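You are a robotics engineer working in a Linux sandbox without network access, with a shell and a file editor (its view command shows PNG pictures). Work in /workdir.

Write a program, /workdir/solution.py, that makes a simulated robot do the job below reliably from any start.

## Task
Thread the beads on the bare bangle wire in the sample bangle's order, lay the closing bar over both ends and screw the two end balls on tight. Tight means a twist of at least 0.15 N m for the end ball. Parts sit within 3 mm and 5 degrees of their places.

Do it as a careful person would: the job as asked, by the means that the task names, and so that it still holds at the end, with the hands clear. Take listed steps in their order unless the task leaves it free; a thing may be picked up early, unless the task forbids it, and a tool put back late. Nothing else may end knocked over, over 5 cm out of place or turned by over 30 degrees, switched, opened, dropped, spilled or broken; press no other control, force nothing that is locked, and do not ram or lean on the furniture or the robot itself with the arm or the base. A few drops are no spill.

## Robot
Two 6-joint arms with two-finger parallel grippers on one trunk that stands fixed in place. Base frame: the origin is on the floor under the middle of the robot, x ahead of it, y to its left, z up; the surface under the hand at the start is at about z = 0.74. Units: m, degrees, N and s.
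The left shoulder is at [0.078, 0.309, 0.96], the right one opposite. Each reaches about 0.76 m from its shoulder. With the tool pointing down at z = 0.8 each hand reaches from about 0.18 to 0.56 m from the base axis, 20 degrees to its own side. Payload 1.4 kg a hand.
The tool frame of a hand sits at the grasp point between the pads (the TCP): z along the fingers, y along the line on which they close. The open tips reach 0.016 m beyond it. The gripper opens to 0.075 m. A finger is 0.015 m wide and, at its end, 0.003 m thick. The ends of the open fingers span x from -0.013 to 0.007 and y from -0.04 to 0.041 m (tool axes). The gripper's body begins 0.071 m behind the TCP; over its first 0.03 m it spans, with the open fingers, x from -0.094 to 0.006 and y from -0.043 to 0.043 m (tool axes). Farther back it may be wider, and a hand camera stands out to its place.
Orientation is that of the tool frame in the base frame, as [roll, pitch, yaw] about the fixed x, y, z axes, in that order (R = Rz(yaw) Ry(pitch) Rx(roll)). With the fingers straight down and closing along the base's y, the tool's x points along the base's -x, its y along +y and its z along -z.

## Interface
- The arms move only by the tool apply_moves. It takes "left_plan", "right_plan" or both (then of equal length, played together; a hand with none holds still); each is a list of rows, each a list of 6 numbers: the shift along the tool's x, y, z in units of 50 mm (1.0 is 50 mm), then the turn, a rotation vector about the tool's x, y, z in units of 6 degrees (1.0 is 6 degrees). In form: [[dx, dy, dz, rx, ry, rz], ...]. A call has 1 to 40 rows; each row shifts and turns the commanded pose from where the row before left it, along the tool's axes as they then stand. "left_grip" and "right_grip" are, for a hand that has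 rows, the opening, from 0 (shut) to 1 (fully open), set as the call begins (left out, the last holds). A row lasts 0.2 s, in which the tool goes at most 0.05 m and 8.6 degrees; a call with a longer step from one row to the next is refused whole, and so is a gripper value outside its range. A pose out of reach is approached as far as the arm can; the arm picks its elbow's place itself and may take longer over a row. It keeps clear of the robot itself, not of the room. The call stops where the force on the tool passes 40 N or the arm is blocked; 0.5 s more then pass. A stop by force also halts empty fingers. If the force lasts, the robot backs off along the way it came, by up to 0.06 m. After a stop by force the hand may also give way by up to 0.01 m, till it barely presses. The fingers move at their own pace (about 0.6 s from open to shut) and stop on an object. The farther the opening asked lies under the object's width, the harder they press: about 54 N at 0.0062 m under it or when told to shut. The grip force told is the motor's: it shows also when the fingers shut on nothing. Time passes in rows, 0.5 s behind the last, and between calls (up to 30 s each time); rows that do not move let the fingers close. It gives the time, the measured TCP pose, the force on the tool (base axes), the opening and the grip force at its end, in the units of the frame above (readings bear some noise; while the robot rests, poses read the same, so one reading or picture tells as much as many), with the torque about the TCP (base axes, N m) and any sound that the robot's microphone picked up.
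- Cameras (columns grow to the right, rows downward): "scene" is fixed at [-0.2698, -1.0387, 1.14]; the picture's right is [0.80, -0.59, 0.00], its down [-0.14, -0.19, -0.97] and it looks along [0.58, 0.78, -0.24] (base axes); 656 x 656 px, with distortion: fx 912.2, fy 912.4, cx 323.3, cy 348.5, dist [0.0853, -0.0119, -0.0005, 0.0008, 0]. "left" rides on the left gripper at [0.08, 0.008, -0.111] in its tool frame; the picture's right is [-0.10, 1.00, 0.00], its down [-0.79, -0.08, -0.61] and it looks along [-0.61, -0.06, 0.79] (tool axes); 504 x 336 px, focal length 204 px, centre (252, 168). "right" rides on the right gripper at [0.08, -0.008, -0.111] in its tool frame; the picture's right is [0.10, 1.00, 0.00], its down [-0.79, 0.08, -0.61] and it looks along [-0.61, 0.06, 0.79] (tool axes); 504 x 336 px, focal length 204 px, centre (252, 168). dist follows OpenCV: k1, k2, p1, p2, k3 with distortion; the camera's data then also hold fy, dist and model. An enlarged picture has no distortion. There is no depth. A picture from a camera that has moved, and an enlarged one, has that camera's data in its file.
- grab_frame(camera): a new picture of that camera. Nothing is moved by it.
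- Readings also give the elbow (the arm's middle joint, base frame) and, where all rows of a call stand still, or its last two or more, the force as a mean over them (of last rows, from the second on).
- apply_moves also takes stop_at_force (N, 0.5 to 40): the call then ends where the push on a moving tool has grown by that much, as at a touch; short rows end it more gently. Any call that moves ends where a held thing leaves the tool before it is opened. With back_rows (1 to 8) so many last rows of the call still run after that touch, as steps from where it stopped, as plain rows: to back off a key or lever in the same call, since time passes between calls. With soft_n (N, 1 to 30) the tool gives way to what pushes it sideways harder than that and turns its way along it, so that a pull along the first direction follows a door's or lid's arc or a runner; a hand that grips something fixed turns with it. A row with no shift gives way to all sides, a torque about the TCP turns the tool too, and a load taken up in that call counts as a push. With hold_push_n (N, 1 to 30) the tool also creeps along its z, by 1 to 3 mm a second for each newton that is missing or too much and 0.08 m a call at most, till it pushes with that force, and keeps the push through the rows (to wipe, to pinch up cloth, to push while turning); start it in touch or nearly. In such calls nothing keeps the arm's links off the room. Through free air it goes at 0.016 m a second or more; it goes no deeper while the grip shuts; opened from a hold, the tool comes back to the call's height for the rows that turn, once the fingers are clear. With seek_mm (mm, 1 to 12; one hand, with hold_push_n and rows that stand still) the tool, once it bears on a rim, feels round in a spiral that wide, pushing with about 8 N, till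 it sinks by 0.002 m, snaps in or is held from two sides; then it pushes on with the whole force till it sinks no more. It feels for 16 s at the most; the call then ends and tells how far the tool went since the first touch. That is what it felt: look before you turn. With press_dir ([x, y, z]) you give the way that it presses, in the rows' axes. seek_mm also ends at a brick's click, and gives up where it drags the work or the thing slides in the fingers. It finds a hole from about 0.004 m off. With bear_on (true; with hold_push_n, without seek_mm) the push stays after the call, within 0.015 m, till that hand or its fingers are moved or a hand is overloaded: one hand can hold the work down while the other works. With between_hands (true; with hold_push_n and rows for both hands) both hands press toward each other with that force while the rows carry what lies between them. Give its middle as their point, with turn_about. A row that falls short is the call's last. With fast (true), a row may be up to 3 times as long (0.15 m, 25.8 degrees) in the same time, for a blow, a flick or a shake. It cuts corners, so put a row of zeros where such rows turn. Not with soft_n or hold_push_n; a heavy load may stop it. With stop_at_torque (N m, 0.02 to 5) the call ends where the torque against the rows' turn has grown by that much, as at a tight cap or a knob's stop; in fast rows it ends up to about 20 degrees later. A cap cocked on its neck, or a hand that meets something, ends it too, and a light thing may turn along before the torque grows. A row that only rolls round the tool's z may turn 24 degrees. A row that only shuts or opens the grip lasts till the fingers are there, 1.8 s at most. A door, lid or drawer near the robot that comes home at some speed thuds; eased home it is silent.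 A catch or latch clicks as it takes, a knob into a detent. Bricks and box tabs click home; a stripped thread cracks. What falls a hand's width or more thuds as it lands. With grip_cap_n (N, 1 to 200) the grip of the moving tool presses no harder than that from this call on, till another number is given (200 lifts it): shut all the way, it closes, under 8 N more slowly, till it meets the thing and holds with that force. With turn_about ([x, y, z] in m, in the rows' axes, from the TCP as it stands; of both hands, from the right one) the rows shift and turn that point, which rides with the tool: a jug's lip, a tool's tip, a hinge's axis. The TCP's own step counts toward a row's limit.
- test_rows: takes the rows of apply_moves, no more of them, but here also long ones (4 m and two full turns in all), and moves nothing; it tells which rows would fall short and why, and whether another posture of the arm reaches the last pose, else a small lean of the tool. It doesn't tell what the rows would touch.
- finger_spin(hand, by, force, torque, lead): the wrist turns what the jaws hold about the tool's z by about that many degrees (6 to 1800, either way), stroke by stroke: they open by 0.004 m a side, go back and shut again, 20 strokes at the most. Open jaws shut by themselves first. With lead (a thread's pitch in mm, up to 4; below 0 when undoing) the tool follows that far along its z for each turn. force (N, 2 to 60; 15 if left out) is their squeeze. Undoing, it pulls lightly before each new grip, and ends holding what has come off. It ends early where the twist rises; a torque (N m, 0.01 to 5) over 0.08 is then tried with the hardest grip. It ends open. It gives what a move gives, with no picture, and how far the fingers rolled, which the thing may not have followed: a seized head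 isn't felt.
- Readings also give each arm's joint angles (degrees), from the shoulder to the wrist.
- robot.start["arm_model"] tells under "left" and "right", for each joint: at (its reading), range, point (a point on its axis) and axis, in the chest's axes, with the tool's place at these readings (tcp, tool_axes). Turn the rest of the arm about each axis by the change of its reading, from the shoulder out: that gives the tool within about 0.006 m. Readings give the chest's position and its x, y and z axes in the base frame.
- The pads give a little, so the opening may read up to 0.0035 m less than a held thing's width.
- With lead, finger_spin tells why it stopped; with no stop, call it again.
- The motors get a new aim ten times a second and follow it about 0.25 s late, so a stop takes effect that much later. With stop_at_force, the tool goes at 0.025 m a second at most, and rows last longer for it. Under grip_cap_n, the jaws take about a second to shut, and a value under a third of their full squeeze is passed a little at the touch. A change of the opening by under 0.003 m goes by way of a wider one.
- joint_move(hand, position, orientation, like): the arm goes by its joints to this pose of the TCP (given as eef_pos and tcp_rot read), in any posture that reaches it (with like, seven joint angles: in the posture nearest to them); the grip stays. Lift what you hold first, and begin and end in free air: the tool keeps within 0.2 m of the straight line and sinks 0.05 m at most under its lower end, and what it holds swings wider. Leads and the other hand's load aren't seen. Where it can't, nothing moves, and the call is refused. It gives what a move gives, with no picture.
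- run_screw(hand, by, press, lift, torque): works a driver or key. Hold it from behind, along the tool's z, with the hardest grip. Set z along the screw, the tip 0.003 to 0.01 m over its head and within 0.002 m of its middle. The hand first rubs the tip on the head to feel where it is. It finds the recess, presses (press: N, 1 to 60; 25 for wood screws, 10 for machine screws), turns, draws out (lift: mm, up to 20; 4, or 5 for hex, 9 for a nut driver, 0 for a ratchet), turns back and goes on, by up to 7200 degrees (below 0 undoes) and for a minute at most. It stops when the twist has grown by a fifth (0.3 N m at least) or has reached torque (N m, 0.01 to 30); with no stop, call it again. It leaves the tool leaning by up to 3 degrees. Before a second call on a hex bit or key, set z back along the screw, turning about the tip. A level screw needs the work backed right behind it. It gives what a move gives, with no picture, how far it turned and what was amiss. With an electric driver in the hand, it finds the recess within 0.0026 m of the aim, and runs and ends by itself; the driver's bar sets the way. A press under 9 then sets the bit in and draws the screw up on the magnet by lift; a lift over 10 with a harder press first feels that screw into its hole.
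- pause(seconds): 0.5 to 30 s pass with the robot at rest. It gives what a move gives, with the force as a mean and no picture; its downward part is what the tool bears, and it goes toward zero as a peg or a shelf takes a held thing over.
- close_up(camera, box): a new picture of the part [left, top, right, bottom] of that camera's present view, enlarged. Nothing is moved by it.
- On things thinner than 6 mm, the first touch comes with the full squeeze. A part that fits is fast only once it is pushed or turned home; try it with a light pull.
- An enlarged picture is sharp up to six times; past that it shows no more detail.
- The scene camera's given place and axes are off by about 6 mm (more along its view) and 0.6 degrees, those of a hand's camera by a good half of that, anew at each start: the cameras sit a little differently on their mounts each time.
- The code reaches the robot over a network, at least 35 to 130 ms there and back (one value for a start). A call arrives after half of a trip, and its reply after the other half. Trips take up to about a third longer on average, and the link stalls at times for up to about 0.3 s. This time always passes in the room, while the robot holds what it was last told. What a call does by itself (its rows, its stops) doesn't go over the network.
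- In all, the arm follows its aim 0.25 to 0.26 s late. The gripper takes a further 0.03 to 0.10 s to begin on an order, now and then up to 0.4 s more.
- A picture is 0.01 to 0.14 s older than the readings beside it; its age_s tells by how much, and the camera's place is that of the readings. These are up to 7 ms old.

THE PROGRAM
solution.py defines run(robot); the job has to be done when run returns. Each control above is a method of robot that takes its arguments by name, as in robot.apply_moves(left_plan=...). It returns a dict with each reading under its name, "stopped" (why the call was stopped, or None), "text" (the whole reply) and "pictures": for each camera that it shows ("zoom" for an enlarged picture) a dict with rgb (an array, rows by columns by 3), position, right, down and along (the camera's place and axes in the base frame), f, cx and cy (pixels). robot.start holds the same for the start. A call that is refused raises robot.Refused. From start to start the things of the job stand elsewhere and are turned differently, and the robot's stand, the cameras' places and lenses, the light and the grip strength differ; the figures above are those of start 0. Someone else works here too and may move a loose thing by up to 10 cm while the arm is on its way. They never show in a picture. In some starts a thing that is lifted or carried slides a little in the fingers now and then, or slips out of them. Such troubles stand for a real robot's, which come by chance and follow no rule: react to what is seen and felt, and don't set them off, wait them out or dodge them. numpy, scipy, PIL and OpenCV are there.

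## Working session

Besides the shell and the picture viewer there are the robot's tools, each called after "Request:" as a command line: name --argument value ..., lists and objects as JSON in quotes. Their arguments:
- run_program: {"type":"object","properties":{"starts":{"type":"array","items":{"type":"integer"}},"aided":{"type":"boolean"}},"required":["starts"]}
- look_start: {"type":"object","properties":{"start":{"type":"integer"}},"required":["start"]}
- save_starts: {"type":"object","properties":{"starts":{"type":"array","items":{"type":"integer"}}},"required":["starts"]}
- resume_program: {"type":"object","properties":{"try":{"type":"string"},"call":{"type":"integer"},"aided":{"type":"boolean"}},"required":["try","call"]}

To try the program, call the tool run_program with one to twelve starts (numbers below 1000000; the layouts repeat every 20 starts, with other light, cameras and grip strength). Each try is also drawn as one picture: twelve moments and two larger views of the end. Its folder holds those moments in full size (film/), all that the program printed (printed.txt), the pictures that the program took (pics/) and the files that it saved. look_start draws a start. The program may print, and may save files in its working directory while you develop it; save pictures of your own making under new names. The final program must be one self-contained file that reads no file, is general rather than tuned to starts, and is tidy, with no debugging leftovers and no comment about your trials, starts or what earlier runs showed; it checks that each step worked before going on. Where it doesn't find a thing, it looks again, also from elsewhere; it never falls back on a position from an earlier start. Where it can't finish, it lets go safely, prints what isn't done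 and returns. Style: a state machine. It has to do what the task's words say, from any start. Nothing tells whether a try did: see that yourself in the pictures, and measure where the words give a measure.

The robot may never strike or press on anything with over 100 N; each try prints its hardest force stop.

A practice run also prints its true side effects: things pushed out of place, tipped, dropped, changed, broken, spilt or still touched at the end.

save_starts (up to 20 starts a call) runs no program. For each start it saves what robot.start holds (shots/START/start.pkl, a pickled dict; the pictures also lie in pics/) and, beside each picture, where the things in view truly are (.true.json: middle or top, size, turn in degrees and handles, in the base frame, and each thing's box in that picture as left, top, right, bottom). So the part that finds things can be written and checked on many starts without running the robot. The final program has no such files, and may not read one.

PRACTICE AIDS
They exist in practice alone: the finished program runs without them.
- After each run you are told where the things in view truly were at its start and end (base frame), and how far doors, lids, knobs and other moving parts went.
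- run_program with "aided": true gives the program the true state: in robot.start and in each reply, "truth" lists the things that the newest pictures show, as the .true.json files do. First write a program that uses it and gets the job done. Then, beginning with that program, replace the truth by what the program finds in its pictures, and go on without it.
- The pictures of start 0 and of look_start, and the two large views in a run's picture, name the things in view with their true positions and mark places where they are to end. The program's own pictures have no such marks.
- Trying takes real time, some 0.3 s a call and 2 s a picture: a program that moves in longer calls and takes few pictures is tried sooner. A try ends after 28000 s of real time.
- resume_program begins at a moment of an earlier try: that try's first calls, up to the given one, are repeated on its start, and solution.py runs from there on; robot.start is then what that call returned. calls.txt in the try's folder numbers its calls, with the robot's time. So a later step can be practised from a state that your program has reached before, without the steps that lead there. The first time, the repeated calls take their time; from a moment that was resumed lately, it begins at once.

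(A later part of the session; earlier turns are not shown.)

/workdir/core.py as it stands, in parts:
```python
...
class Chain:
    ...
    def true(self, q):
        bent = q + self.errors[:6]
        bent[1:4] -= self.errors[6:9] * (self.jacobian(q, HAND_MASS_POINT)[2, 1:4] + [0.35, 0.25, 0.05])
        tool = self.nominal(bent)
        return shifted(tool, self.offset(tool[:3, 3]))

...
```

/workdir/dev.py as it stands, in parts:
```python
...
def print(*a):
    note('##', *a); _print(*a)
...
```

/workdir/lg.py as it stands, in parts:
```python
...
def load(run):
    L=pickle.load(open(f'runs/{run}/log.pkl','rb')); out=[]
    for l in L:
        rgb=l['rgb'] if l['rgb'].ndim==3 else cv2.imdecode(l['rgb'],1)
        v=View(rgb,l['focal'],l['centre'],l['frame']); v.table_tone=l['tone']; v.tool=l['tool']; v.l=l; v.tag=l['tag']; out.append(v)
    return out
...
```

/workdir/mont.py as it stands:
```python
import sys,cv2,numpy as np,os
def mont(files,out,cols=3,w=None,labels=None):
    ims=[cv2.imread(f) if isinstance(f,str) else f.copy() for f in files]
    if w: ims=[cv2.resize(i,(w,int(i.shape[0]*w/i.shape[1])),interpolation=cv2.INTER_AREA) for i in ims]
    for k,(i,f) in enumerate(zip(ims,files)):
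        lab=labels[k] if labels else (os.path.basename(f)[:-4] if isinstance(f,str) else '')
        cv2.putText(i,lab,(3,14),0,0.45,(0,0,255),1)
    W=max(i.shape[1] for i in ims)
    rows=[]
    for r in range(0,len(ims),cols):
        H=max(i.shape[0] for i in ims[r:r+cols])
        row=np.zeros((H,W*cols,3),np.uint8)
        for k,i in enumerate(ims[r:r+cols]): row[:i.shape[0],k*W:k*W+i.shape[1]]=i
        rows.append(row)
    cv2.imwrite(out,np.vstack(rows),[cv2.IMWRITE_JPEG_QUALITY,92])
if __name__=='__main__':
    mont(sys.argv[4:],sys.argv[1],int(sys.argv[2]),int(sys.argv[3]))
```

```bash
cd /workdir && cat src/80_job.py; cat build.py dev.py exp.py resume.py
```

```text
# ---------------------------------------------------------------- the job

CARRY_GRIP_N = 25
RELEASE_OPENING = 0.028
TROUBLES_A_STEP = 10


class Job:
    """The state machine. Each state is a method that does one step, checks it and returns the next state."""

    def __init__(self, robot):
        shared = {'reading': robot.start}
        self.robot, self.table = robot, Table()
        self.arms = [Arm(robot, side, shared) for side in ('left', 'right')]
        self.part = self.grasp = self.yaw = None
        self.holding = self.calibrated = False
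        self.troubles = self.surveys = 0

    @property
    def bangle(self):
        return self.table.bangle

    def run(self, state):
        while state:
            try:
                state = state()
            except (Trouble, self.robot.Refused) as trouble:
                print(f'{state.__name__}: {trouble}')
                self.troubles += 1
                state = self.recover if self.troubles <= TROUBLES_A_STEP else self.give_up if state != self.give_up else None

    # ---- helpers

    def travel(self, arm, goal, opening=None):
        """Take a hand through free air to a goal, with the other one out of its way."""
        if arm is not self.arm:
            self.travel(self.arm, park_pose(self.arm))
            self.arm = arm
        load = None
        if self.holding:
            ends = BAR_HOLES if self.part.kind == 'bar' else np.zeros((1, 3))
            load = np.c_[place(self.grasp.frame, ends), np.full(len(ends), 0.01)]
        way = way_to(arm, goal, self.table, load)
        legs = [way[:1], way[1:]] if way[0][2, 3] - arm.here[2, 3] > 0.015 else [way]
        legs = legs + [[goal]] if way[-1][2, 3] - goal[2, 3] > 0.015 else legs[:-1] + [legs[-1] + [goal]]
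        for leg in legs:
            stopped = arm.move(*leg, opening=opening, rest=1)
            if stopped:
                raise Trouble(stopped)

    def see_held(self, view, reach, **leeway):
        """Find the part between the fingers, where it may have slid."""
        expected = self.grasp.held_at
        size, pixel = (0.056, 0.0002) if self.part.kind == 'bar' else (0.0135, 0.00012)
        fit = Edges(view, expected[:3, 3], size + reach, pixel).find(self.part.shape, [expected], reach, **leeway)
        note('held', fit.support, local(self.arm.here, fit.position) * 1e3, np.degrees(turn_vector(expected[:3, :3].T @ fit.frame[:3, :3])), self.arm.width)
        if fit.support < 0.35 or self.arm.width < 0.008:
            raise Trouble(f'the {self.part} is not in the fingers as it was')
        self.grasp.saw(np.linalg.inv(self.arm.here) @ fit.frame)

    def see_wire(self, view, reach, in_front=()):
        """Find the end of the wire that the next part goes on. Returns the heading from its right end to its left."""
        left, right = self.bangle.find_ends(view, reach, in_front)
        share = (1 + self.bangle.end) / 2
        self.bangle.frame[:3, 3] += share * left + (1 - share) * right - self.bangle.tip(self.bangle.end)
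        return heading(left - right)

    # ---- states

    def survey(self):
        """Look over the whole table. The first pictures also tell how the arms' readings are off."""
        self.surveys += 1
        views = survey_views(self.arms, (0, 25, -12, 50)[(self.surveys - 1) % 4])
        sightings = [seen for view in views for seen in sight_round_parts(view)]
        if not self.calibrated:
            calibrate(views, sightings, FULL_OPENING)
            self.calibrated = True
        self.table.take_stock(TopView(views, FULL_OPENING), sightings)
        return self.find_wire

    def find_wire(self):
        arm = min(self.arms, key=lambda a: norm(a.foot - self.bangle.middle))
        self.travel(arm, pose(tool_rotation(0, 30), self.bangle.middle + [-0.02, 0, 0.07]))
        turns = range(-8, 9, 4) if self.bangle.count else range(-60, 61, 4)
        support = self.bangle.find(arm.look_at(self.bangle.corners), turns)
        note('wire', support, self.bangle.middle * 1e3, self.bangle.yaw)
        if support < 0.25:
            raise Trouble('the wire is not in sight')
        return self.choose if self.table.sample.count else self.read_sample

    def read_sample(self):
        """Read the order of the beads off the sample."""
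        sample_bangle = Bangle(self.table.sample.frame)
        sample_bangle.count = len(sample_bangle.places)
        for arm, goal in itertools.islice(front_poses(self.arms, sample_bangle), 4):
            self.travel(arm, goal)
            view = arm.look_at(sample_bangle.corners, 0.02)
            support = sample_bangle.find(view, range(-15, 16, 5))
            kinds = [sample_bangle.part_at(i).kind_in(view) for i in range(2 * len(BEAD_PLACES))]
            note('sample', support, sample_bangle.middle * 1e3, sample_bangle.yaw, kinds)
            if support > 0.25 and all(kinds):
                for bead, kind in zip(self.bangle.places, kinds):
                    bead.kind = 'yellow' if kind == 'ball' else kind
                self.table.sample = sample_bangle
                return self.choose
        self.table.sample = None
        raise Trouble('the sample cannot be read')

    def choose(self):
        """Choose the part that goes on next: for each end, the one that lies most to its side."""
        if self.bangle.count == len(self.bangle.places):
            return self.finish
        fitting = [part for part in self.table.parts if part.kind == self.bangle.next.kind]
        if not fitting:
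            raise Trouble(f'no {self.bangle.next} is in sight')
        if self.part not in fitting or self.troubles % 4 == 3:
            self.part = max(fitting, key=lambda part: self.bangle.end * part.position[1] - (part is self.part))
        return self.inspect_bar if self.part.kind == 'bar' else self.inspect

    def inspect(self):
        """Look closely at a round part: is it still there, and how does it lie?"""
        part, found = self.part, []
        for elevations in ((58, 70, 50, 40, 33), (80, 70, 45, 36)):
            for arm, goal in itertools.islice(view_poses(self.arms, self.table, part, elevations), 1):
                self.travel(arm, goal, FULL_OPENING)
                view = arm.look_at(part.position, 0.04)
                found += [(view, point) for kind, point in self.table.update(view, part.position, 0.03)
                          if kind == part.kind and norm(point - part.position) < 0.012][:1]
            if part.is_bead or not found:
                break
        support = part.fit_lie(found) if found else 0
        note('inspect', part, support, part.position * 1e3, part.frame[:3, 2])
        self.table.parts = [other for other in self.table.parts if other is not part] + [part] * (support > 0.4)
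        if support > 0.4:
            return self.plan
        self.table.update(self.arm.look_at(part.position, 0.12), part.position, 0)
        raise Trouble(f'the {part} is not where it was')

    def inspect_bar(self):
        bar = self.part
        for arm, goal in itertools.islice(view_poses(self.arms, self.table, bar, (58, 70, 45)), 3):
            self.travel(arm, goal, FULL_OPENING)
            view = arm.look_at(bar.position, 0.06)
            sight = bar.position - view.eye
            guesses = [upright(heading(bar.frame[:3, 0]) + angle, meet_level(view.eye, sight, z))
                       for angle in range(-8, 9, 2) for z in np.arange(TABLE_Z, BAR_REST_Z + 0.006, 0.005)]
            fit = Edges(view, bar.position, 0.07, 0.0003).find(BAR, guesses, 0.012, keep=2, spin=5)
            note('bar', fit.support, fit.position * 1e3, heading(fit.frame[:3, 0]))
            if fit.support > 0.45:
                bar.frame = upright(heading(fit.frame[:3, 0]), fit.position)
                return self.plan
        self.table.parts.remove(bar)
        raise Trouble('the closing bar is not where it was')

    def plan(self):
        self.grasp = plan_grasp(self.arms, self.table, self.part)
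        return self.pick if self.grasp else self.drag

    def drag(self):
        """Draw a part that cannot be grasped nearer, with a fingertip on its top."""
        part = self.part
        arm, goal, shift = plan_drag(self.arms, self.table, part)
        note('drag', arm.side, Rotation.from_matrix(goal[:3, :3]).as_euler('ZYZ', degrees=True))
        self.travel(arm, shifted(goal, 0.035 * UP + shift / 2), FULL_OPENING)
        arm.settle(shifted(goal, 0.012 * UP), 0.002)
        arm.grip(FULL_OPENING)
        fit = Edges(arm.look_at(part.position), part.position, 0.024).find(part.shape, [part.frame], 0.01, tilt=3)
        note('  fit', fit.support, (fit.position - part.position) * 1e3)
        if fit.support < 0.4:
            raise Trouble(f'the {part} is not where it was')
        goal = shifted(goal, fit.position - part.position)
        arm.settle(shifted(goal, 0.004 * UP), 0.001)
        arm.move(shifted(goal, -0.001 * UP), step=0.003, rest=1, free=False, press=1)
        arm.look_at(part.position); note('  on', (arm.here - goal)[:3, 3] * 1e3)
        arm.move(*[shifted(goal, t * shift - 0.001 * UP) for t in np.linspace(0.1, 1, 10)], rest=1, free=False, press=1)
        arm.look_at(part.position + shift, 0.04); note('  off', (arm.here - shifted(goal, shift))[:3, 3] * 1e3)
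        arm.nudge(0.02 * UP, step=0.005)
        part.frame = shifted(part.frame, shift)
        return self.choose

    def pick(self):
        """Go down on the part, led by the hand's camera, and shut the fingers."""
        arm, part, grasp = self.grasp.arm, self.part, self.grasp
        part.tried.append(grasp.rotation)
        note('pick', arm.side, Rotation.from_matrix(grasp.rotation).as_euler('ZYZ', degrees=True), grasp.point * 1e3, grasp.opening)
        size, pixel, spin = (0.056, 0.0002, 3) if part.kind == 'bar' else (0.0135, 0.0001, 0.01)
        self.travel(arm, pose_with(grasp.rotation, grasp.point, part.position + 0.03 * UP), grasp.opening)
        for reach, height in ((0.008, 0.012), (0.004, 0.0), (0.004, None)):
            view = arm.look_at(place(part.frame, part.shape.points), 0.01)
            fit = Edges(view, part.position, size + reach, pixel).find(part.shape, [part.frame], reach, tilt=3, spin=spin)
            note('  fit', fit.support, (fit.position - part.position) * 1e3, local(arm.here, fit.position) * 1e3, np.degrees(turn_vector(fit.frame[:3, :3] @ part.frame[:3, :3].T)))
            if fit.support > 0.4:
                part.frame = fit.frame if part.kind == 'bar' else pose(part.frame[:3, :3], fit.position)
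            elif reach > 0.005:
                raise Trouble(f'the {part} is not where it was')
            if height is not None:
                arm.settle(pose_with(grasp.rotation, grasp.point, part.position + height * UP), 0.003 if height else 0.001)
        grasp.saw(np.linalg.inv(arm.here) @ part.frame)
        arm.grip(0.0, grip_cap_n=CARRY_GRIP_N)
        if arm.width < 0.008:
            raise Trouble(f'the fingers missed the {part}')
        self.holding = True
        self.table.parts.remove(part)
        return self.lift

    def lift(self):
        self.travel(self.arm, self.arm.true(self.arm.solve(shifted(self.arm.here, 0.035 * UP), self.arm.joints, 0.012)[0]))
        self.see_held(self.arm.look_at(place(self.grasp.held_at, self.part.shape.points), 0.01), 0.005, **self.leeway())
        self.yaw = self.grasp.delivery(self.bangle)
        return self.set_down if self.yaw is None else self.line_up

    def leeway(self):
        return {'bar': dict(depth=0.002, tilt=3, spin=5), 'ball': dict(depth=3e-5, tilt=0.01)}.get(self.part.kind, dict(depth=3e-5, tilt=3))

    def set_down(self):
        """Lay the part on a free spot, turned so that it can be taken better."""
        arm, goal = self.arm, plan_set_down(self.arms, self.table, self.grasp)
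        self.travel(arm, shifted(goal, 0.03 * UP))
        arm.settle(shifted(goal, 0.007 * UP), 0.002)
        arm.move(shifted(goal, -0.002 * UP), step=0.003, rest=1, free=False)
        self.part.frame, self.part.tried = self.grasp.held_at, []
        note('set', (arm.here - goal)[:3, 3] * 1e3)
        self.table.parts.append(self.part)
        self.let_go()
        return self.choose

    def let_go(self):
        self.arm.grip(RELEASE_OPENING)
        self.holding = False
        self.arm.nudge(0.03 * UP, step=0.01)

    def line_up(self):
        """Bring the part over the wire, and find both by the hand's camera."""
        arm, grasp, bangle = self.arm, self.grasp, self.bangle
        is_bar = self.part.kind == 'bar'
        over = self.part.height / 2 * UP - 0.018 * is_bar * level(bangle.yaw)
        self.travel(arm, grasp.tool_for(self.yaw, bangle.tip(bangle.end) + over + 0.018 * UP))
        for reach, gap in ((0.009, 0.008), (0.005, None)):
            body = place(grasp.held_at, self.part.shape.points)
            view = arm.look_at([bangle.tip(1), bangle.tip(-1), *body], reach + 0.008)
            span = self.see_wire(view, reach, [body])
            self.see_held(view, 0.004, **self.leeway())
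            self.yaw += is_bar * wrap(span - self.yaw, 180)
            if gap:
                arm.settle(grasp.tool_for(self.yaw, bangle.tip(bangle.end) + over + gap * UP), 0.002)
        return self.start_ball if self.part.kind == 'ball' else self.thread

    def over_wire(self, height, ahead=0.0, aside=0.0, turned=0.0):
        """The tool pose with the underside of the held part so high over the wire's end."""
        shift = (self.part.height / 2 + height) * UP + ahead * level(self.yaw) + aside * level(self.yaw + 90)
        return self.grasp.tool_for(self.yaw + turned, self.bangle.tip(self.bangle.end) + shift)

    def sunk(self):
        note('  sunk', local(upright(self.yaw, self.bangle.tip(self.bangle.end) + self.part.height / 2 * UP), self.grasp.held_at[:3, 3]) * 1e3)
        return self.bangle.middle[2] + self.part.height / 2 - self.grasp.held_at[2, 3]

    def thread(self):
        """Lower a bead or the bar on the wire. If it lands on the tip, rub it round till the tip finds the hole."""
        arm = self.arm
        arm.settle(self.over_wire(0.003), 0.0008)
        arm.move(self.over_wire(-0.006), step=0.003, rest=1, free=False)
        for radius in (0.002, 0.0035, 0.005, None):
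            if self.sunk() > 0.0037:
                break
            if not radius:
                arm.move(self.over_wire(0.008), step=0.004)
                raise Trouble(f'the {self.part} does not go on the wire')
            arm.move(*[self.over_wire(-0.006, radius * x, 0.0012 * y) for x, y in [*circle(10), (1, 0), (0, 0)]],
                     step=0.002, rest=1, free=False)
        depth = 0.009 if self.part.kind == 'bar' else 0.013
        arm.move(self.over_wire(-depth), step=0.004, free=False)
        if self.sunk() < 0.6 * depth:
            arm.move(self.over_wire(0.008), step=0.004)
            raise Trouble(f'the {self.part} sticks on the wire')
        if self.part.kind == 'bar': arm.look_at(place(self.grasp.held_at, self.part.shape.points))
        self.let_go()
        return self.check

    def start_ball(self):
        """Press the ball lightly on the thread and turn it in. It has caught if it withstands a light pull."""
        arm = self.arm
        arm.settle(self.over_wire(0.002), 0.0006)
        for press in (0.3, 2.0):
            arm.move(self.over_wire(-0.001), step=0.003, rest=1, free=False, press=press)
            self.sunk()
        arm.look_at(self.grasp.held_at[:3, 3])
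        arm.move(*[self.over_wire(-0.001, turned=-angle) for angle in range(5, 46, 5)], rest=1, free=False, press=2.0)
        self.sunk()
        arm.move(self.over_wire(0.007, turned=-45), step=0.003, rest=1, free=False)
        arm.look_at(self.grasp.held_at[:3, 3])
        if self.sunk() < -0.004:
            raise Trouble('the end ball has not caught the thread')
        arm.move(self.over_wire(0.0, turned=-45), free=False)
        self.let_go()
        return self.screw

    def screw(self):
        """Turn the ball down, stroke by stroke, by swinging the hand round it."""
        ball = self.bangle.tip(self.bangle.end) + 0.005 * UP
        arm, yaws = plan_strokes(self.arms, ball)
        rotations = [tool_rotation(yaw, SCREW_PITCH) for yaw in yaws]
        note('strokes', arm.side, yaws[0], yaws[-1])
        self.travel(arm, pose_with(rotations[0], SCREW_POINT, ball + 0.012 * UP), 0.032)
        drift = np.zeros(3)
        for stroke in range(STROKES):
            view = arm.look_at(ball)
            fit = Edges(view, ball, 0.022, 0.00012).find(BALL, [upright(0, ball)], 0.008, depth=0.004, tilt=2)
            if fit.support < 0.35:
                raise Trouble('the end ball is not on the wire')
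            ball = fit.position
            arm.settle(pose_with(rotations[0], SCREW_POINT, ball), 0.0012)
            point = local(arm.here, ball)
            cap, opt = DEV(self, stroke)
            arm.grip(0.0, grip_cap_n=cap)
            stopped = arm.move(*[pose_with(r, point, ball + t * drift) for r, t in zip(rotations, np.linspace(0, 1, len(yaws)))][1:], swing=8, rest=3, free=False, **opt)
            r = arm.reading; F, M = np.array(r[arm.side + '_force']), np.array(r[arm.side + '_moment'])
            note('stroke', stroke, cap, fit.support, ball * 1e3, (place(arm.here, point) - ball) * 1e3, round(heading(-arm.here[:3, 0]) - yaws[-1], 1), F, M, (M + np.cross(arm.here[:3, 3] - ball, F))[2], arm.jacobian(arm.joints).T @ np.r_[F, M], r[arm.side + '_gripper_force'], arm.width, stopped)
            drift = (place(arm.here, point) - ball) * 0.7
            arm.grip(RELEASE_OPENING)
            arm.move(*[pose_with(r, SCREW_POINT, ball + t * drift + 0.004 * UP) for r, t in zip(rotations, np.linspace(0, 1, len(yaws))) if heading(-r[:, 0]) > heading(-arm.here[:3, 0])][::-1], swing=8, rest=1)
        self.let_go()
        return self.check

    def check(self):
        """See from before the bangle whether the next part is on it."""
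        bangle = self.bangle
        for arm, goal in itertools.islice(front_poses(sorted(self.arms, key=lambda a: a is not self.arm), bangle), 2):
            self.travel(arm, goal, FULL_OPENING)
            view = arm.look_at(bangle.corners)
            bangle.count += 1
            try:
                left, right = bangle.find_ends(view, 0.009)
            except Trouble:
                continue
            finally:
                bangle.count -= 1
            bangle.frame[:3, 3] = (left + right) / 2
            wanted = bangle.part_at(bangle.count)
            size, pixel = (0.06, 0.0003) if wanted.kind == 'bar' else (0.0175, 0.0002)
            fit = Edges(view, wanted.position, size, pixel).find(wanted.shape, [wanted.frame], 0.003, depth=1e-4, tilt=5)
            seen = Part(wanted.kind, fit.frame)
            note('check', wanted, fit.support, (fit.position - wanted.position) * 1e3, seen.kind_in(view))
            if fit.support > 0.35 and (wanted.kind == 'bar' or seen.kind_in(view) == wanted.kind):
                bangle.count, self.troubles = bangle.count + 1, 0
                return self.choose
        raise Trouble(f'the {bangle.next} is not on the bangle')

    def recover(self):
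        if self.holding and self.arm.width > 0.008:
            return self.lift if self.troubles % 3 else self.set_down
        if self.holding:
            self.part.frame = upright(0, [*self.grasp.held_at[:2, 3], TABLE_Z + RADIUS])
            self.table.parts.append(self.part)
        self.let_go()
        if self.bangle and self.table.sample and any(p.kind == self.bangle.next.kind for p in self.table.parts):
            return self.choose
        return self.survey

    def give_up(self):
        self.let_go()
        print('Not done')

    def finish(self):
        self.travel(self.arm, park_pose(self.arm), FULL_OPENING)


def run(robot):
    job = Job(robot)
    job.run(job.survey)
import glob,sys
parts=[open(f).read().strip('\n') for f in sorted(glob.glob('/workdir/src/*.py'))]
open('/workdir/core.py','w').write('\n\n\n'.join(parts)+'\nnote=print\n')
open('/workdir/solution.py','w').write('\n\n\n'.join(parts+[open(f).read().strip('\n') for f in sys.argv[1:]])+'\n')
import pickle, time
np.set_printoptions(precision=2, suppress=True, linewidth=200, floatmode='fixed', sign=' ')
LOG = []
TEXT = open('trace.txt', 'w')
def note(*a):
    _print(f'[{len(LOG) - 1}]', *[round(float(x), 3) if isinstance(x, (float, np.floating)) else x for x in a], file=TEXT, flush=True)
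_print = print
def print(*a):
    note('##', *a); _print(*a)
def keep(tag, v, **kw):
    v.entry = dict(tag=tag, rgb=cv2.imencode('.png', v.rgb)[1], focal=v.focal, centre=v.centre, frame=v.frame, tool=getattr(v, 'tool', None),
                   tone=v.table_tone if hasattr(v, 'chain') else None, fits=[], **kw)
    LOG.append(v.entry)
    return v
def scene(robot, tag, X, size=0.035):
    p = robot.start['pictures']['scene']; v = View(p['rgb'], p['f'], [p['cx'], p['cy']], camera_pose(p))
    h = size * v.focal / norm(X - v.eye); u = np.clip(v.project(X), h, 656 - h)
    z = robot.close_up(camera='scene', box=[float(a) for a in np.r_[u - h, u + h]])['pictures']['zoom']
    return keep('S ' + tag, View(z['rgb'], z['f'], [z['cx'], z['cy']], camera_pose(z)))
import sys
def _caller():
    f = sys._getframe(2)
    while f.f_code.co_name in ('look_at', '<listcomp>', '<genexpr>', '<lambda>'): f = f.f_back
    return f.f_code.co_name
_look = Arm.look
def _look2(self, box):
    return keep(self.side[0] + ' ' + _caller(), _look(self, box), joints=self.joints, width=self.width, side=self.side)
Arm.look = _look2
_fit = Edges.fit
def _fit2(self, shape, frame, **kw):
    f = _fit(self, shape, frame, **kw)
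    name = ([k for k in ('BEAD', 'BALL', 'BAR', 'WIRE_END', 'BALL_MOUTH') if globals()[k] is shape] + ['JOINED'])[0]
    if hasattr(self.view, 'entry') and name != 'BALL_MOUTH':
        e = self.view.entry
        e['fits'].append((name, e['frame'] @ np.linalg.inv(self.view.frame) @ f.frame, f.support))
        if f.support >= max(s for n, _, s in e['fits'] if n == name):
            e.setdefault('dots', {})[name] = (f.support, self.view.project(place(f.frame, shape.points[shape.seen_from(local(f.frame, self.view.eye))])).astype(np.float32))
    return f
Edges.fit = _fit2
MOVES = []
_move = Arm.move
def _move2(self, *goals, **kw):
    q0 = self.joints; b = self.bias.copy()
    r = _move(self, *goals, **kw)
    MOVES.append((self.side, len(goals), kw.get('free', True), q0, self.solve(goals[-1], self.joints)[0], self.joints, b, (self.here - goals[-1])[:3, 3]))
    extra = [l for l in self.reading['text'].split('\n') if l and not l.startswith(('clock', 'left_', 'right_', 'chest', 'left joints', 'right joints', 'stops so far'))]
    if extra: note('!!', _caller(), ' | '.join(extra)[:200])
    return r
Arm.move = _move2
import functools, base64, traceback
CALLS = [0]
class Counted:
    def __init__(self, robot): self._r = robot; self.start = robot.start; self.Refused = robot.Refused
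    def __getattr__(self, k):
        f = getattr(self._r, k)
        def g(**kw):
            CALLS[0] += 1
            return f(**kw)
        return g
def plain(x, seen):
    if isinstance(x, Arm): return ('@arm', x.side)
    if type(x).__name__ in ('Part', 'Block', 'Bangle', 'Table', 'Grasp'):
        if id(x) in seen: return ('@ref', id(x))
        seen.add(id(x)); return ('@obj', type(x).__name__, id(x), {k: plain(v, seen) for k, v in vars(x).items()})
    if isinstance(x, list): return [plain(v, seen) for v in x]
    return x
def unplain(x, job, seen):
    if isinstance(x, list): return [unplain(v, job, seen) for v in x]
    if isinstance(x, tuple) and len(x) and isinstance(x[0], str) and x[0].startswith('@'):
        if x[0] == '@arm': return [a for a in job.arms if a.side == x[1]][0]
        if x[0] == '@ref': return seen[x[1]]
        o = seen[x[2]] = object.__new__(globals()[x[1]])
        for k, v in x[3].items(): vars(o)[k] = unplain(v, job, seen)
        return o
    return x
SNAPS = []
ARM_KEYS = ('errors', 'table_tone', 'aim', 'bias', 'doubt', 'opening', 'given_mount', 'zero', 'points', 'axes', 'tool', 'foot')
def snap(job, name):
    seen = set()
    pic = {k: (v if k != 'rgb' else v.shape) for k, v in job.arms[0].picture.items()}, {k: (v if k != 'rgb' else v.shape) for k, v in job.arms[1].picture.items()}
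    SNAPS.append((CALLS[0], name, pickle.dumps(dict(state=name, pic=pic, job={k: plain(v, seen) for k, v in vars(job).items() if k not in ('robot', 'arms') and not callable(v)}, arms=[{k: getattr(a, k) for k in ARM_KEYS} for a in job.arms]))))
T0 = time.time()
def traced(f):
    @functools.wraps(f)
    def g(self):
        if sys._getframe(1).f_code.co_name == 'run':
            note('>>', f.__name__, f'call {CALLS[0]} snap {len(SNAPS)} t={self.arm.reading["clock"]:.0f} real={time.time() - T0:.0f}', self.bangle.count if self.bangle else '')
            snap(self, f.__name__)
            if STOP(self, f.__name__): return None
        return f(self)
    return g
STOP = lambda job, name: False
RESUME = None
def run(robot):
    for k, f in list(vars(Job).items()):
        if callable(f) and f.__code__.co_argcount == 1 and not f.__code__.co_flags & 12: setattr(Job, k, traced(f))
    robot = Counted(robot)
    try:
        if RESUME:
            d = pickle.loads(base64.b64decode(RESUME)); seen = {}
            robot.start = dict(robot.start, pictures={s: dict(p, rgb=np.zeros(p['rgb'], np.uint8)) for s, p in zip(('left', 'right'), d['pic'])})
            if 'left_eef_pos' not in robot.start: robot.start = dict(robot.pause(seconds=0.5), arm_model=robot.start['arm_model'], pictures=robot.start['pictures'])
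            job = Job(robot)
            for a, v in zip(job.arms, d['arms']): vars(a).update(v)
            for k, v in d['job'].items(): setattr(job, k, unplain(v, job, seen))
            job.run(getattr(job, globals().get('STATE') or d['state']))
        else:
            job = Job(robot); job.run(job.survey)
    except Exception:
        print(traceback.format_exc()[-1500:])
    finally:
        pickle.dump(MOVES, open('moves.pkl', 'wb'))
        pickle.dump(LOG, open('log.pkl', 'wb'))
        pickle.dump(SNAPS, open('snaps.pkl', 'wb'))
STROKES = 25
def DEV(job, stroke):
    mode = job.bangle.count
    if mode == 13: return (25 if stroke < 21 else 40 if stroke < 23 else 200), {}
    return 200, dict(stop_at_torque=0.16)
def _stop(job, name):
    b = job.bangle
    if name == 'choose' and b.count == 0:
        far = [p for p in job.table.parts if p.kind == 'pink' and p.position[0] > 0.78]
        if far: b.places[0].kind = 'pink'; job.part = far[0]; job.far = 1
        elif not hasattr(job, 'far'): b.count = 13
    if name == 'choose' and b.count == 1: b.count = 13
    return job.troubles > 4
STOP = _stop
# python3 resume.py RUN SNAP [STATE] [extra files] : builds solution.py that resumes from that snapshot
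import sys,pickle,base64,subprocess
run,k=sys.argv[1],int(sys.argv[2]); c,name,b=pickle.load(open(f'runs/{run}/snaps.pkl','rb'))[k]
st=[a for a in sys.argv[3:] if not a.endswith('.py')]
open('tmp/res.py','w').write(f"RESUME={base64.b64encode(b)!r}\nCALLS[0]={c}\nSTATE={st[0] if st else None!r}\n")
subprocess.run(['python3','build.py','dev.py','tmp/res.py']+[a for a in sys.argv[3:] if a.endswith('.py')]); print('call',c,name)
```

```bash
cd /workdir; cat lg.py show.py ed.py; ls runs | tail -20
```

```text
import pickle,sys,time,glob
from core import *
from mont import mont
np.set_printoptions(precision=2,suppress=True,linewidth=200,floatmode='fixed',sign=' ')
def load(run):
    L=pickle.load(open(f'runs/{run}/log.pkl','rb')); out=[]
    for l in L:
        rgb=l['rgb'] if l['rgb'].ndim==3 else cv2.imdecode(l['rgb'],1)
        v=View(rgb,l['focal'],l['centre'],l['frame']); v.table_tone=l['tone']; v.tool=l['tool']; v.l=l; v.tag=l['tag']; out.append(v)
    return out
def bgr(v): return np.ascontiguousarray(v.rgb[:,:,::-1])
def overlay(E,fits,size=420,gain=1.3):
    im=np.clip(bgr(E.patch)*gain,0,255).astype(np.uint8); k=size/len(im); im=cv2.resize(im,(size,size),interpolation=cv2.INTER_CUBIC)
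    for sh,fr in fits:
        for p in E.outline(sh,fr)[1]: cv2.circle(im,tuple(np.round(((p+.5)*k-.5)*16).astype(int).tolist()),8,(0,255,0),-1,cv2.LINE_AA,4)
    return im
import json
def truth(s): return json.load(open(f'shots/{s%20}/pics/000_scene.true.json'))['things']
def handviews(run):
    s=int(run.split('start')[1]); st=pickle.load(open(f'shots/{s}/start.pkl','rb')); ch={k:Chain(st,k) for k in('left','right')}; out=[]
    for v in load(run):
        h=HandView(dict(rgb=v.rgb,f=v.focal,cx=v.centre[0]+.5,cy=v.centre[1]+.5),ch[v.l['side']],v.l['joints']); h.l=v.l; h.tag=v.tag; h.chain.table_tone=v.l['tone']; out.append(h)
    return out
def snapshot(run,k):
    import core
    d=pickle.loads(pickle.load(open(f'runs/{run}/snaps.pkl','rb'))[k][2]); s=int(run.split('start')[1].split('_')[0])%20
    class R: start=pickle.load(open(f'shots/{s}/start.pkl','rb')); Refused=KeyError
    job=Job(R); seen={}
    for a,v in zip(job.arms,d['arms']): vars(a).update(v)
    def un(x):
        if isinstance(x,list): return [un(v) for v in x]
        if isinstance(x,tuple) and len(x) and isinstance(x[0],str) and x[0].startswith('@'):
            if x[0]=='@arm': return [a for a in job.arms if a.side==x[1]][0]
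            if x[0]=='@ref': return seen[x[1]]
            o=seen[x[2]]=object.__new__(getattr(core,x[1]))
            for k,v in x[3].items(): vars(o)[k]=un(v)
            return o
        return x
    for k,v in d['job'].items(): setattr(job,k,un(v))
    return job
import core
from lg import *
def draw(v,gain=1.0):
    im=np.clip(bgr(v)*gain,0,255).astype(np.uint8); best={}
    best=v.l.get('dots',{})
    for name,(sup,P) in best.items():
        for p in P[::2 if name=="JOINED" else 1]: cv2.circle(im,tuple(np.round(np.clip(p,-999,999)*16).astype(int).tolist()),9,(0,255,0),-1,cv2.LINE_AA,4)
    if v.tool is not None: im=np.ascontiguousarray(im[::-1,::-1])
    return im,' '.join(f'{b[0]:.2f}' for b in best.values())
def show(items,cols=5,out='tmp/a.jpg',width=1750):
    d=[draw(v) for _,v in items]
    mont([x[0] if x[0].shape[0]<400 else x[0][110:547] for x in d],out,cols,min(504,width//cols),[f"{i} {v.tag} {x[1]}" for (i,v),x in zip(items,d)])
if __name__=='__main__':
    a=sys.argv[1:]; cols=int(a.pop()) if len(a)%2 else 5; items=[]
    for run,idx in zip(a[::2],a[1::2]):
        L=load(run); items+=[(i,L[i]) for i in eval(idx) if i<len(L)]
    show(items,cols)
def sub(path, *pairs):
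    s=open('/workdir/'+path).read()
    for a,b in zip(pairs[::2],pairs[1::2]):
        if isinstance(a,tuple):
            i=s.index(a[0]); j=s.index(a[1],i+1) if a[1] else len(s); s=s[:i]+b+s[j:]
        else:
            assert s.count(a)==1,(path,a,s.count(a)); s=s.replace(a,b)
    open('/workdir/'+path,'w').write(s)
014_start11
014_start15
014_start16
014_start17
014_start2
014_start3
014_start6
014_start7
014_start8
015_start7
016_start7
017_start7
018_start0
018_start4
018_start5
018_start9
019_start0
019_start1
019_start15
019_start6
```

```bash
cd /workdir && grep -n "stroke\|>> \|!!\|##" runs/019_start0/trace.txt | cut -c1-260 | tail -45; sed -n 150,215p runs/019_start0/calls.txt | cut -c1-140
```

```text
44:[48] stroke 6 25 0.96 [493.61 -14.33 871.23] [-5.55  6.16 -1.51] 0.3 [-4.00 -3.30 -0.10] [ 0.13  0.04  0.02] 0.083 [-0.18  0.38  1.26  1.15 -0.08 -0.17] 20.5 0.015 None
45:[49] stroke 7 25 0.91 [493.17 -14.03 871.43] [-5.51  5.61 -0.44] 0.2 [-2.40 -2.10 -0.60] [ 0.10  0.04  0.06] 0.099 [-0.11  0.49  0.93  0.73 -0.10 -0.14] 21.8 0.015 None
46:[50] stroke 8 25 0.97 [493.23 -13.93 871.29] [-3.19  7.43 -1.01] -0.3 [-2.50 -2.70  0.20] [ 0.03  0.01  0.08] 0.122 [-0.32  0.14  0.83  0.82  0.08 -0.21] 20.8 0.015 None
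47:[51] stroke 9 25 0.96 [493.43 -13.70 870.92] [-5.33  5.68  0.83] 0.4 [-3.20 -3.50  0.30] [ 0.16  0.01  0.00] 0.061 [-0.52  0.08  0.96  0.98  0.04 -0.12] 20.8 0.015 None
48:[52] stroke 10 25 0.92 [493.36 -13.63 871.07] [-4.15  5.97  1.97] -0.0 [-2.50 -2.80  0.40] [ 0.09 -0.01  0.06] 0.105 [-0.38 -0.01  0.72  0.78  0.07 -0.16] 21.2 0.015 None
49:[53] stroke 11 25 0.88 [493.65 -13.57 870.36] [-3.80  5.28 -1.59] 0.4 [-1.90 -3.60 -2.20] [ 0.17 -0.01  0.04] 0.085 [-0.92  1.26  1.48  0.87  0.05 -0.12] 26.2 0.015 None
50:[54] stroke 12 25 0.89 [493.40 -13.13 870.39] [-2.95  6.16 -1.11] 0.1 [-1.60 -2.30  0.30] [ 0.01  0.01  0.01] 0.038 [-0.49  0.04  0.58  0.61  0.15 -0.13] 26.6 0.015 None
51:[55] stroke 13 25 1.0 [493.38 -13.82 870.17] [-3.71  5.74  0.99] 0.0 [-2.10 -2.90 -0.50] [ 0.09 -0.03  0.02] 0.061 [-0.58  0.42  0.93  0.75  0.10 -0.12] 20.8 0.015 None
52:[56] stroke 14 25 0.92 [493.63 -13.36 869.72] [-4.31  5.06  1.05] 0.2 [-3.50 -3.20  0.20] [ 0.12 -0.04  0.04] 0.09 [-0.27  0.13  1.00  0.98  0.03 -0.16] 26.2 0.015 None
53:[57] stroke 15 25 0.99 [492.78 -11.92 869.40] [-2.53  4.37  0.11] 0.1 [-2.60 -2.90 -0.20] [ 0.00 -0.02  0.06] 0.098 [-0.39  0.37  1.01  0.89  0.12 -0.21] 26.3 0.015 None
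54:[58] stroke 16 25 0.92 [493.69 -13.26 869.49] [-2.51  5.13 -0.39] 0.3 [-2.50 -3.40 -0.50] [ 0.12 -0.04  0.09] 0.129 [-0.61  0.45  1.07  0.87  0.10 -0.18] 26.8 0.015 None
55:[59] !! screw stopped in row 17 (right hand): the held thing left the tool; the commanded pose is now the measured one
56:[59] stroke 17 25 0.93 [493.50 -13.49 868.89] [-11.66   6.11   8.65] 22.9 [-1.00 -2.10  0.80] [-0.14  0.16  0.03] 0.072 [-0.54 -0.04  0.53  0.63  0.21 -0.21] 21.8 0.0 stopped in row 17 (right hand): the held thing left the tool; the commanded pose is now th
57:[60] !! screw stopped in row 17 (right hand): the held thing left the tool; the commanded pose is now the measured one
58:[60] stroke 18 25 0.98 [493.74 -13.58 869.10] [-5.97  6.63  9.47] 19.4 [ 2.80  3.20  2.30] [-0.06 -0.02 -0.04] -0.086 [ 0.48 -1.37 -1.87 -1.11 -0.03  0.16] 41.4 0.0 stopped in row 17 (right hand): the held thing left the tool; the commanded pose is now the 
59:[61] !! screw stopped in row 15 (right hand): the held thing left the tool; the commanded pose is now the measured one
60:[61] stroke 19 25 0.96 [493.91 -12.73 868.99] [-7.94  3.41 10.68] 33.3 [ 2.10  1.70  0.60] [-0.12  0.05 -0.04] -0.068 [ 0.05 -0.35 -0.84 -0.54  0.04  0.04] 42.3 0.0 stopped in row 15 (right hand): the held thing left the tool; the commanded pose is now the 
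61:[62] !! screw stopped in row 8 (right hand): the held thing left the tool; the commanded pose is now the measured one
62:[62] stroke 20 25 0.97 [494.43 -13.49 869.38] [-8.92 -1.05 10.34] 82.6 [-2.40 -2.00 -1.40] [-0.02  0.02 -0.05] -0.041 [-0.21  0.90  1.39  0.85  0.09  0.07] 41.9 0.0 stopped in row 8 (right hand): the held thing left the tool; the commanded pose is now the m
63:[63] !! screw stopped in row 16 (right hand): the held thing left the tool; the commanded pose is now the measured one
64:[63] stroke 21 40 0.98 [494.17 -12.70 869.19] [-7.48  4.42 10.62] 29.6 [ 3.90  5.30  1.90] [-0.08  0.07 -0.10] -0.176 [ 0.98 -1.23 -2.28 -1.49 -0.26  0.28] 41.7 0.0 stopped in row 16 (right hand): the held thing left the tool; the commanded pose is now the 
65:[64] stroke 22 40 0.99 [494.35 -12.49 869.01] [-8.11  7.17  1.61] 1.1 [-1.40 -3.80 -0.90] [ 0.06  0.07  0.14] 0.201 [-1.04  0.72  1.16  0.89  0.19 -0.28] 28.4 0.014 None
66:[65] stroke 23 200 0.93 [495.20 -12.36 869.83] [-21.33  -1.95   0.03] 3.9 [-2.10 -1.80  2.20] [ 0.21  0.02  0.12] 0.165 [ 0.00 -0.98 -0.07  0.45 -0.05 -0.12] 54.4 0.015 None
67:[66] ## screw: the end ball is not on the wire
68:[66] >> recover call 278 snap 14 t=491 real=971 13
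69:[66] >> choose call 280 snap 15 t=494 real=975 13
70:[66] >> inspect call 280 snap 16 t=494 real=975 13
72:[68] >> plan call 284 snap 17 t=499 real=983 13
73:[68] >> pick call 284 snap 18 t=499 real=983 13
78:[71] >> lift call 294 snap 19 t=512 real=1004 13
80:[72] ## lift: the end ball is not in the fingers as it was
81:[72] >> recover call 297 snap 20 t=514 real=1010 13
82:[72] >> set_down call 297 snap 21 t=514 real=1010 13
84:[72] >> choose call 306 snap 22 t=530 real=1040 13
85:[72] >> inspect call 306 snap 23 t=530 real=1040 13
87:[74] >> plan call 311 snap 24 t=542 real=1056 13
88:[74] >> pick call 311 snap 25 t=542 real=1056 13
93:[77] >> lift call 320 snap 26 t=553 real=1071 13
95:[78] >> line_up call 323 snap 27 t=556 real=1076 13
99:[79] ## line_up: the ends of the wire are not seen clearly
100:[79] >> recover call 325 snap 28 t=563 real=1091 13
101:[79] >> lift call 325 snap 29 t=563 real=1091 13
103:[80] >> line_up call 327 snap 30 t=564 real=1094 13
109:[82] ## line_up: the wire is not where it was
110:[82] >> recover call 333 snap 31 t=569 real=1104 13
150 252.7 s apply_moves
151 253.7 s apply_moves
152 254.7 s apply_moves
153 255.5 s apply_moves
154 256.4 s apply_moves
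155 258.4 s apply_moves
156 263.2 s apply_moves
157 264.8 s apply_moves
158 269.4 s apply_moves
159 269.4 s close_up
160 270.2 s apply_moves
161 271.2 s apply_moves
162 273.2 s apply_moves
163 278.0 s apply_moves
164 279.5 s apply_moves
165 283.9 s apply_moves
166 284.0 s close_up
167 285.0 s apply_moves
168 286.0 s apply_moves
169 288.1 s apply_moves
170 292.9 s apply_moves
171 294.5 s apply_moves
172 298.9 s apply_moves
173 299.0 s close_up
174 300.1 s apply_moves
175 302.2 s apply_moves
176 307.0 s apply_moves
177 308.6 s apply_moves
178 313.0 s apply_moves
179 313.0 s close_up
180 313.9 s apply_moves
181 314.6 s apply_moves
182 315.4 s apply_moves
183 316.2 s apply_moves
184 317.1 s apply_moves
185 319.1 s apply_moves
186 323.9 s apply_moves
187 325.5 s apply_moves
188 329.9 s apply_moves
189 329.9 s close_up
190 330.8 s apply_moves
191 331.7 s apply_moves
192 332.5 s apply_moves
193 334.5 s apply_moves
194 339.2 s apply_moves
195 340.8 s apply_moves
196 345.2 s apply_moves
197 345.2 s close_up
198 346.1 s apply_moves
199 346.9 s apply_moves
200 347.6 s apply_moves
201 349.8 s apply_moves
202 354.6 s apply_moves
203 356.1 s apply_moves
204 360.9 s apply_moves
205 360.9 s close_up
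206 362.0 s apply_moves
207 362.9 s apply_moves
208 364.9 s apply_moves
209 369.7 s apply_moves
210 371.2 s apply_moves
211 375.8 s apply_moves
212 375.9 s close_up
213 376.9 s apply_moves
214 377.8 s apply_moves
215 378.6 s apply_moves
```

```bash
cd /workdir && python3 -c "
import json
d=json.load(open('shots/0/pics/000_scene.true.json'))
print(d.keys())
for t in d['things']:
    if 'bead' not in t.get('name',''): print(t)
" | cut -c1-400; ls runs/019_start0
```

```text
dict_keys(['time_s', 'things'])
{'name': 'closing bar', 'centre': [0.607, 0.388, 0.758], 'size': [0.092, 0.016, 0.005], 'yaw': -56.0, 'tilt': 0, 'foot_top_z': [0.756, 0.761], 'box': [219, 337, 267, 345]}
{'name': 'end ball', 'centre': [0.397, -0.084, 0.747], 'size': [0.016, 0.016, 0.015], 'yaw': -155.0, 'tilt': 0, 'foot_top_z': [0.74, 0.755], 'box': [289, 426, 300, 439]}
{'name': 'end ball', 'centre': [0.35, -0.089, 0.747], 'size': [0.016, 0.016, 0.015], 'yaw': -29.0, 'tilt': 0, 'foot_top_z': [0.74, 0.755], 'box': [261, 435, 273, 448]}
calls.txt
film
film.png
log.pkl
moves.pkl
pics
printed.txt
snaps.pkl
solution.py
trace.txt
```

```bash
cd /workdir && grep -n "stroke [0-5] \|strokes" runs/019_start0/trace.txt | cut -c1-200; python3 show.py 019_start0 "[42,58,59,64,65,66]" 3; grep -n close_up runs/019_start0/calls.txt | sed -n 58,68p
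```

```text
37:[41] strokes right 96.668 -29.332
38:[42] stroke 0 25 0.86 [493.17 -14.06 873.22] [-3.48  3.58  0.06] 0.2 [-2.50 -3.50 -0.70] [ 0.12 -0.04  0.05] 0.091 [-0.69  0.53  1.13  0.90  0.11 -0.16] 26.8 0.015 None
39:[43] stroke 1 25 0.97 [493.05 -14.58 872.88] [-4.13  4.96  0.05] 0.1 [-2.80 -3.60  0.00] [ 0.14  0.02  0.05] 0.103 [-0.64  0.24  1.02  0.96  0.08 -0.17] 26.7 0.015 None
40:[44] stroke 2 25 0.92 [493.14 -14.25 872.41] [-4.58  5.37 -1.70] 0.2 [-2.80 -2.70 -1.10] [ 0.05  0.03  0.02] 0.064 [-0.29  0.82  1.28  0.94 -0.03 -0.17] 26.8 0.015 None
41:[45] stroke 3 25 0.92 [493.02 -14.33 872.34] [-3.38  5.76  0.15] -0.3 [-2.70 -2.70  0.00] [ 0.07  0.03  0.05] 0.093 [-0.29  0.24  0.92  0.86  0.01 -0.17] 21.2 0.015 None
42:[46] stroke 4 25 0.97 [493.04 -14.27 872.19] [-3.48  5.44  0.16] 0.3 [-0.50 -1.80  0.30] [ 0.08  0.03  0.07] 0.088 [-0.55 -0.07  0.27  0.32  0.11 -0.10] 21.0 0.015 None
43:[47] stroke 5 25 0.95 [493.11 -14.34 871.98] [-4.20  7.44 -2.61] -0.1 [-2.10 -3.50 -1.00] [ 0.12  0.00  0.03] 0.076 [-0.83  0.70  1.19  0.87  0.11 -0.14] 20.9 0.015 None
205:205 360.9 s close_up
212:212 375.9 s close_up
222:222 393.3 s close_up
232:232 409.2 s close_up
242:242 424.9 s close_up
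251:251 440.2 s close_up
259:259 450.9 s close_up
265:265 462.3 s close_up
272:272 477.1 s close_up
278:278 490.7 s close_up
282:282 496.9 s close_up
```

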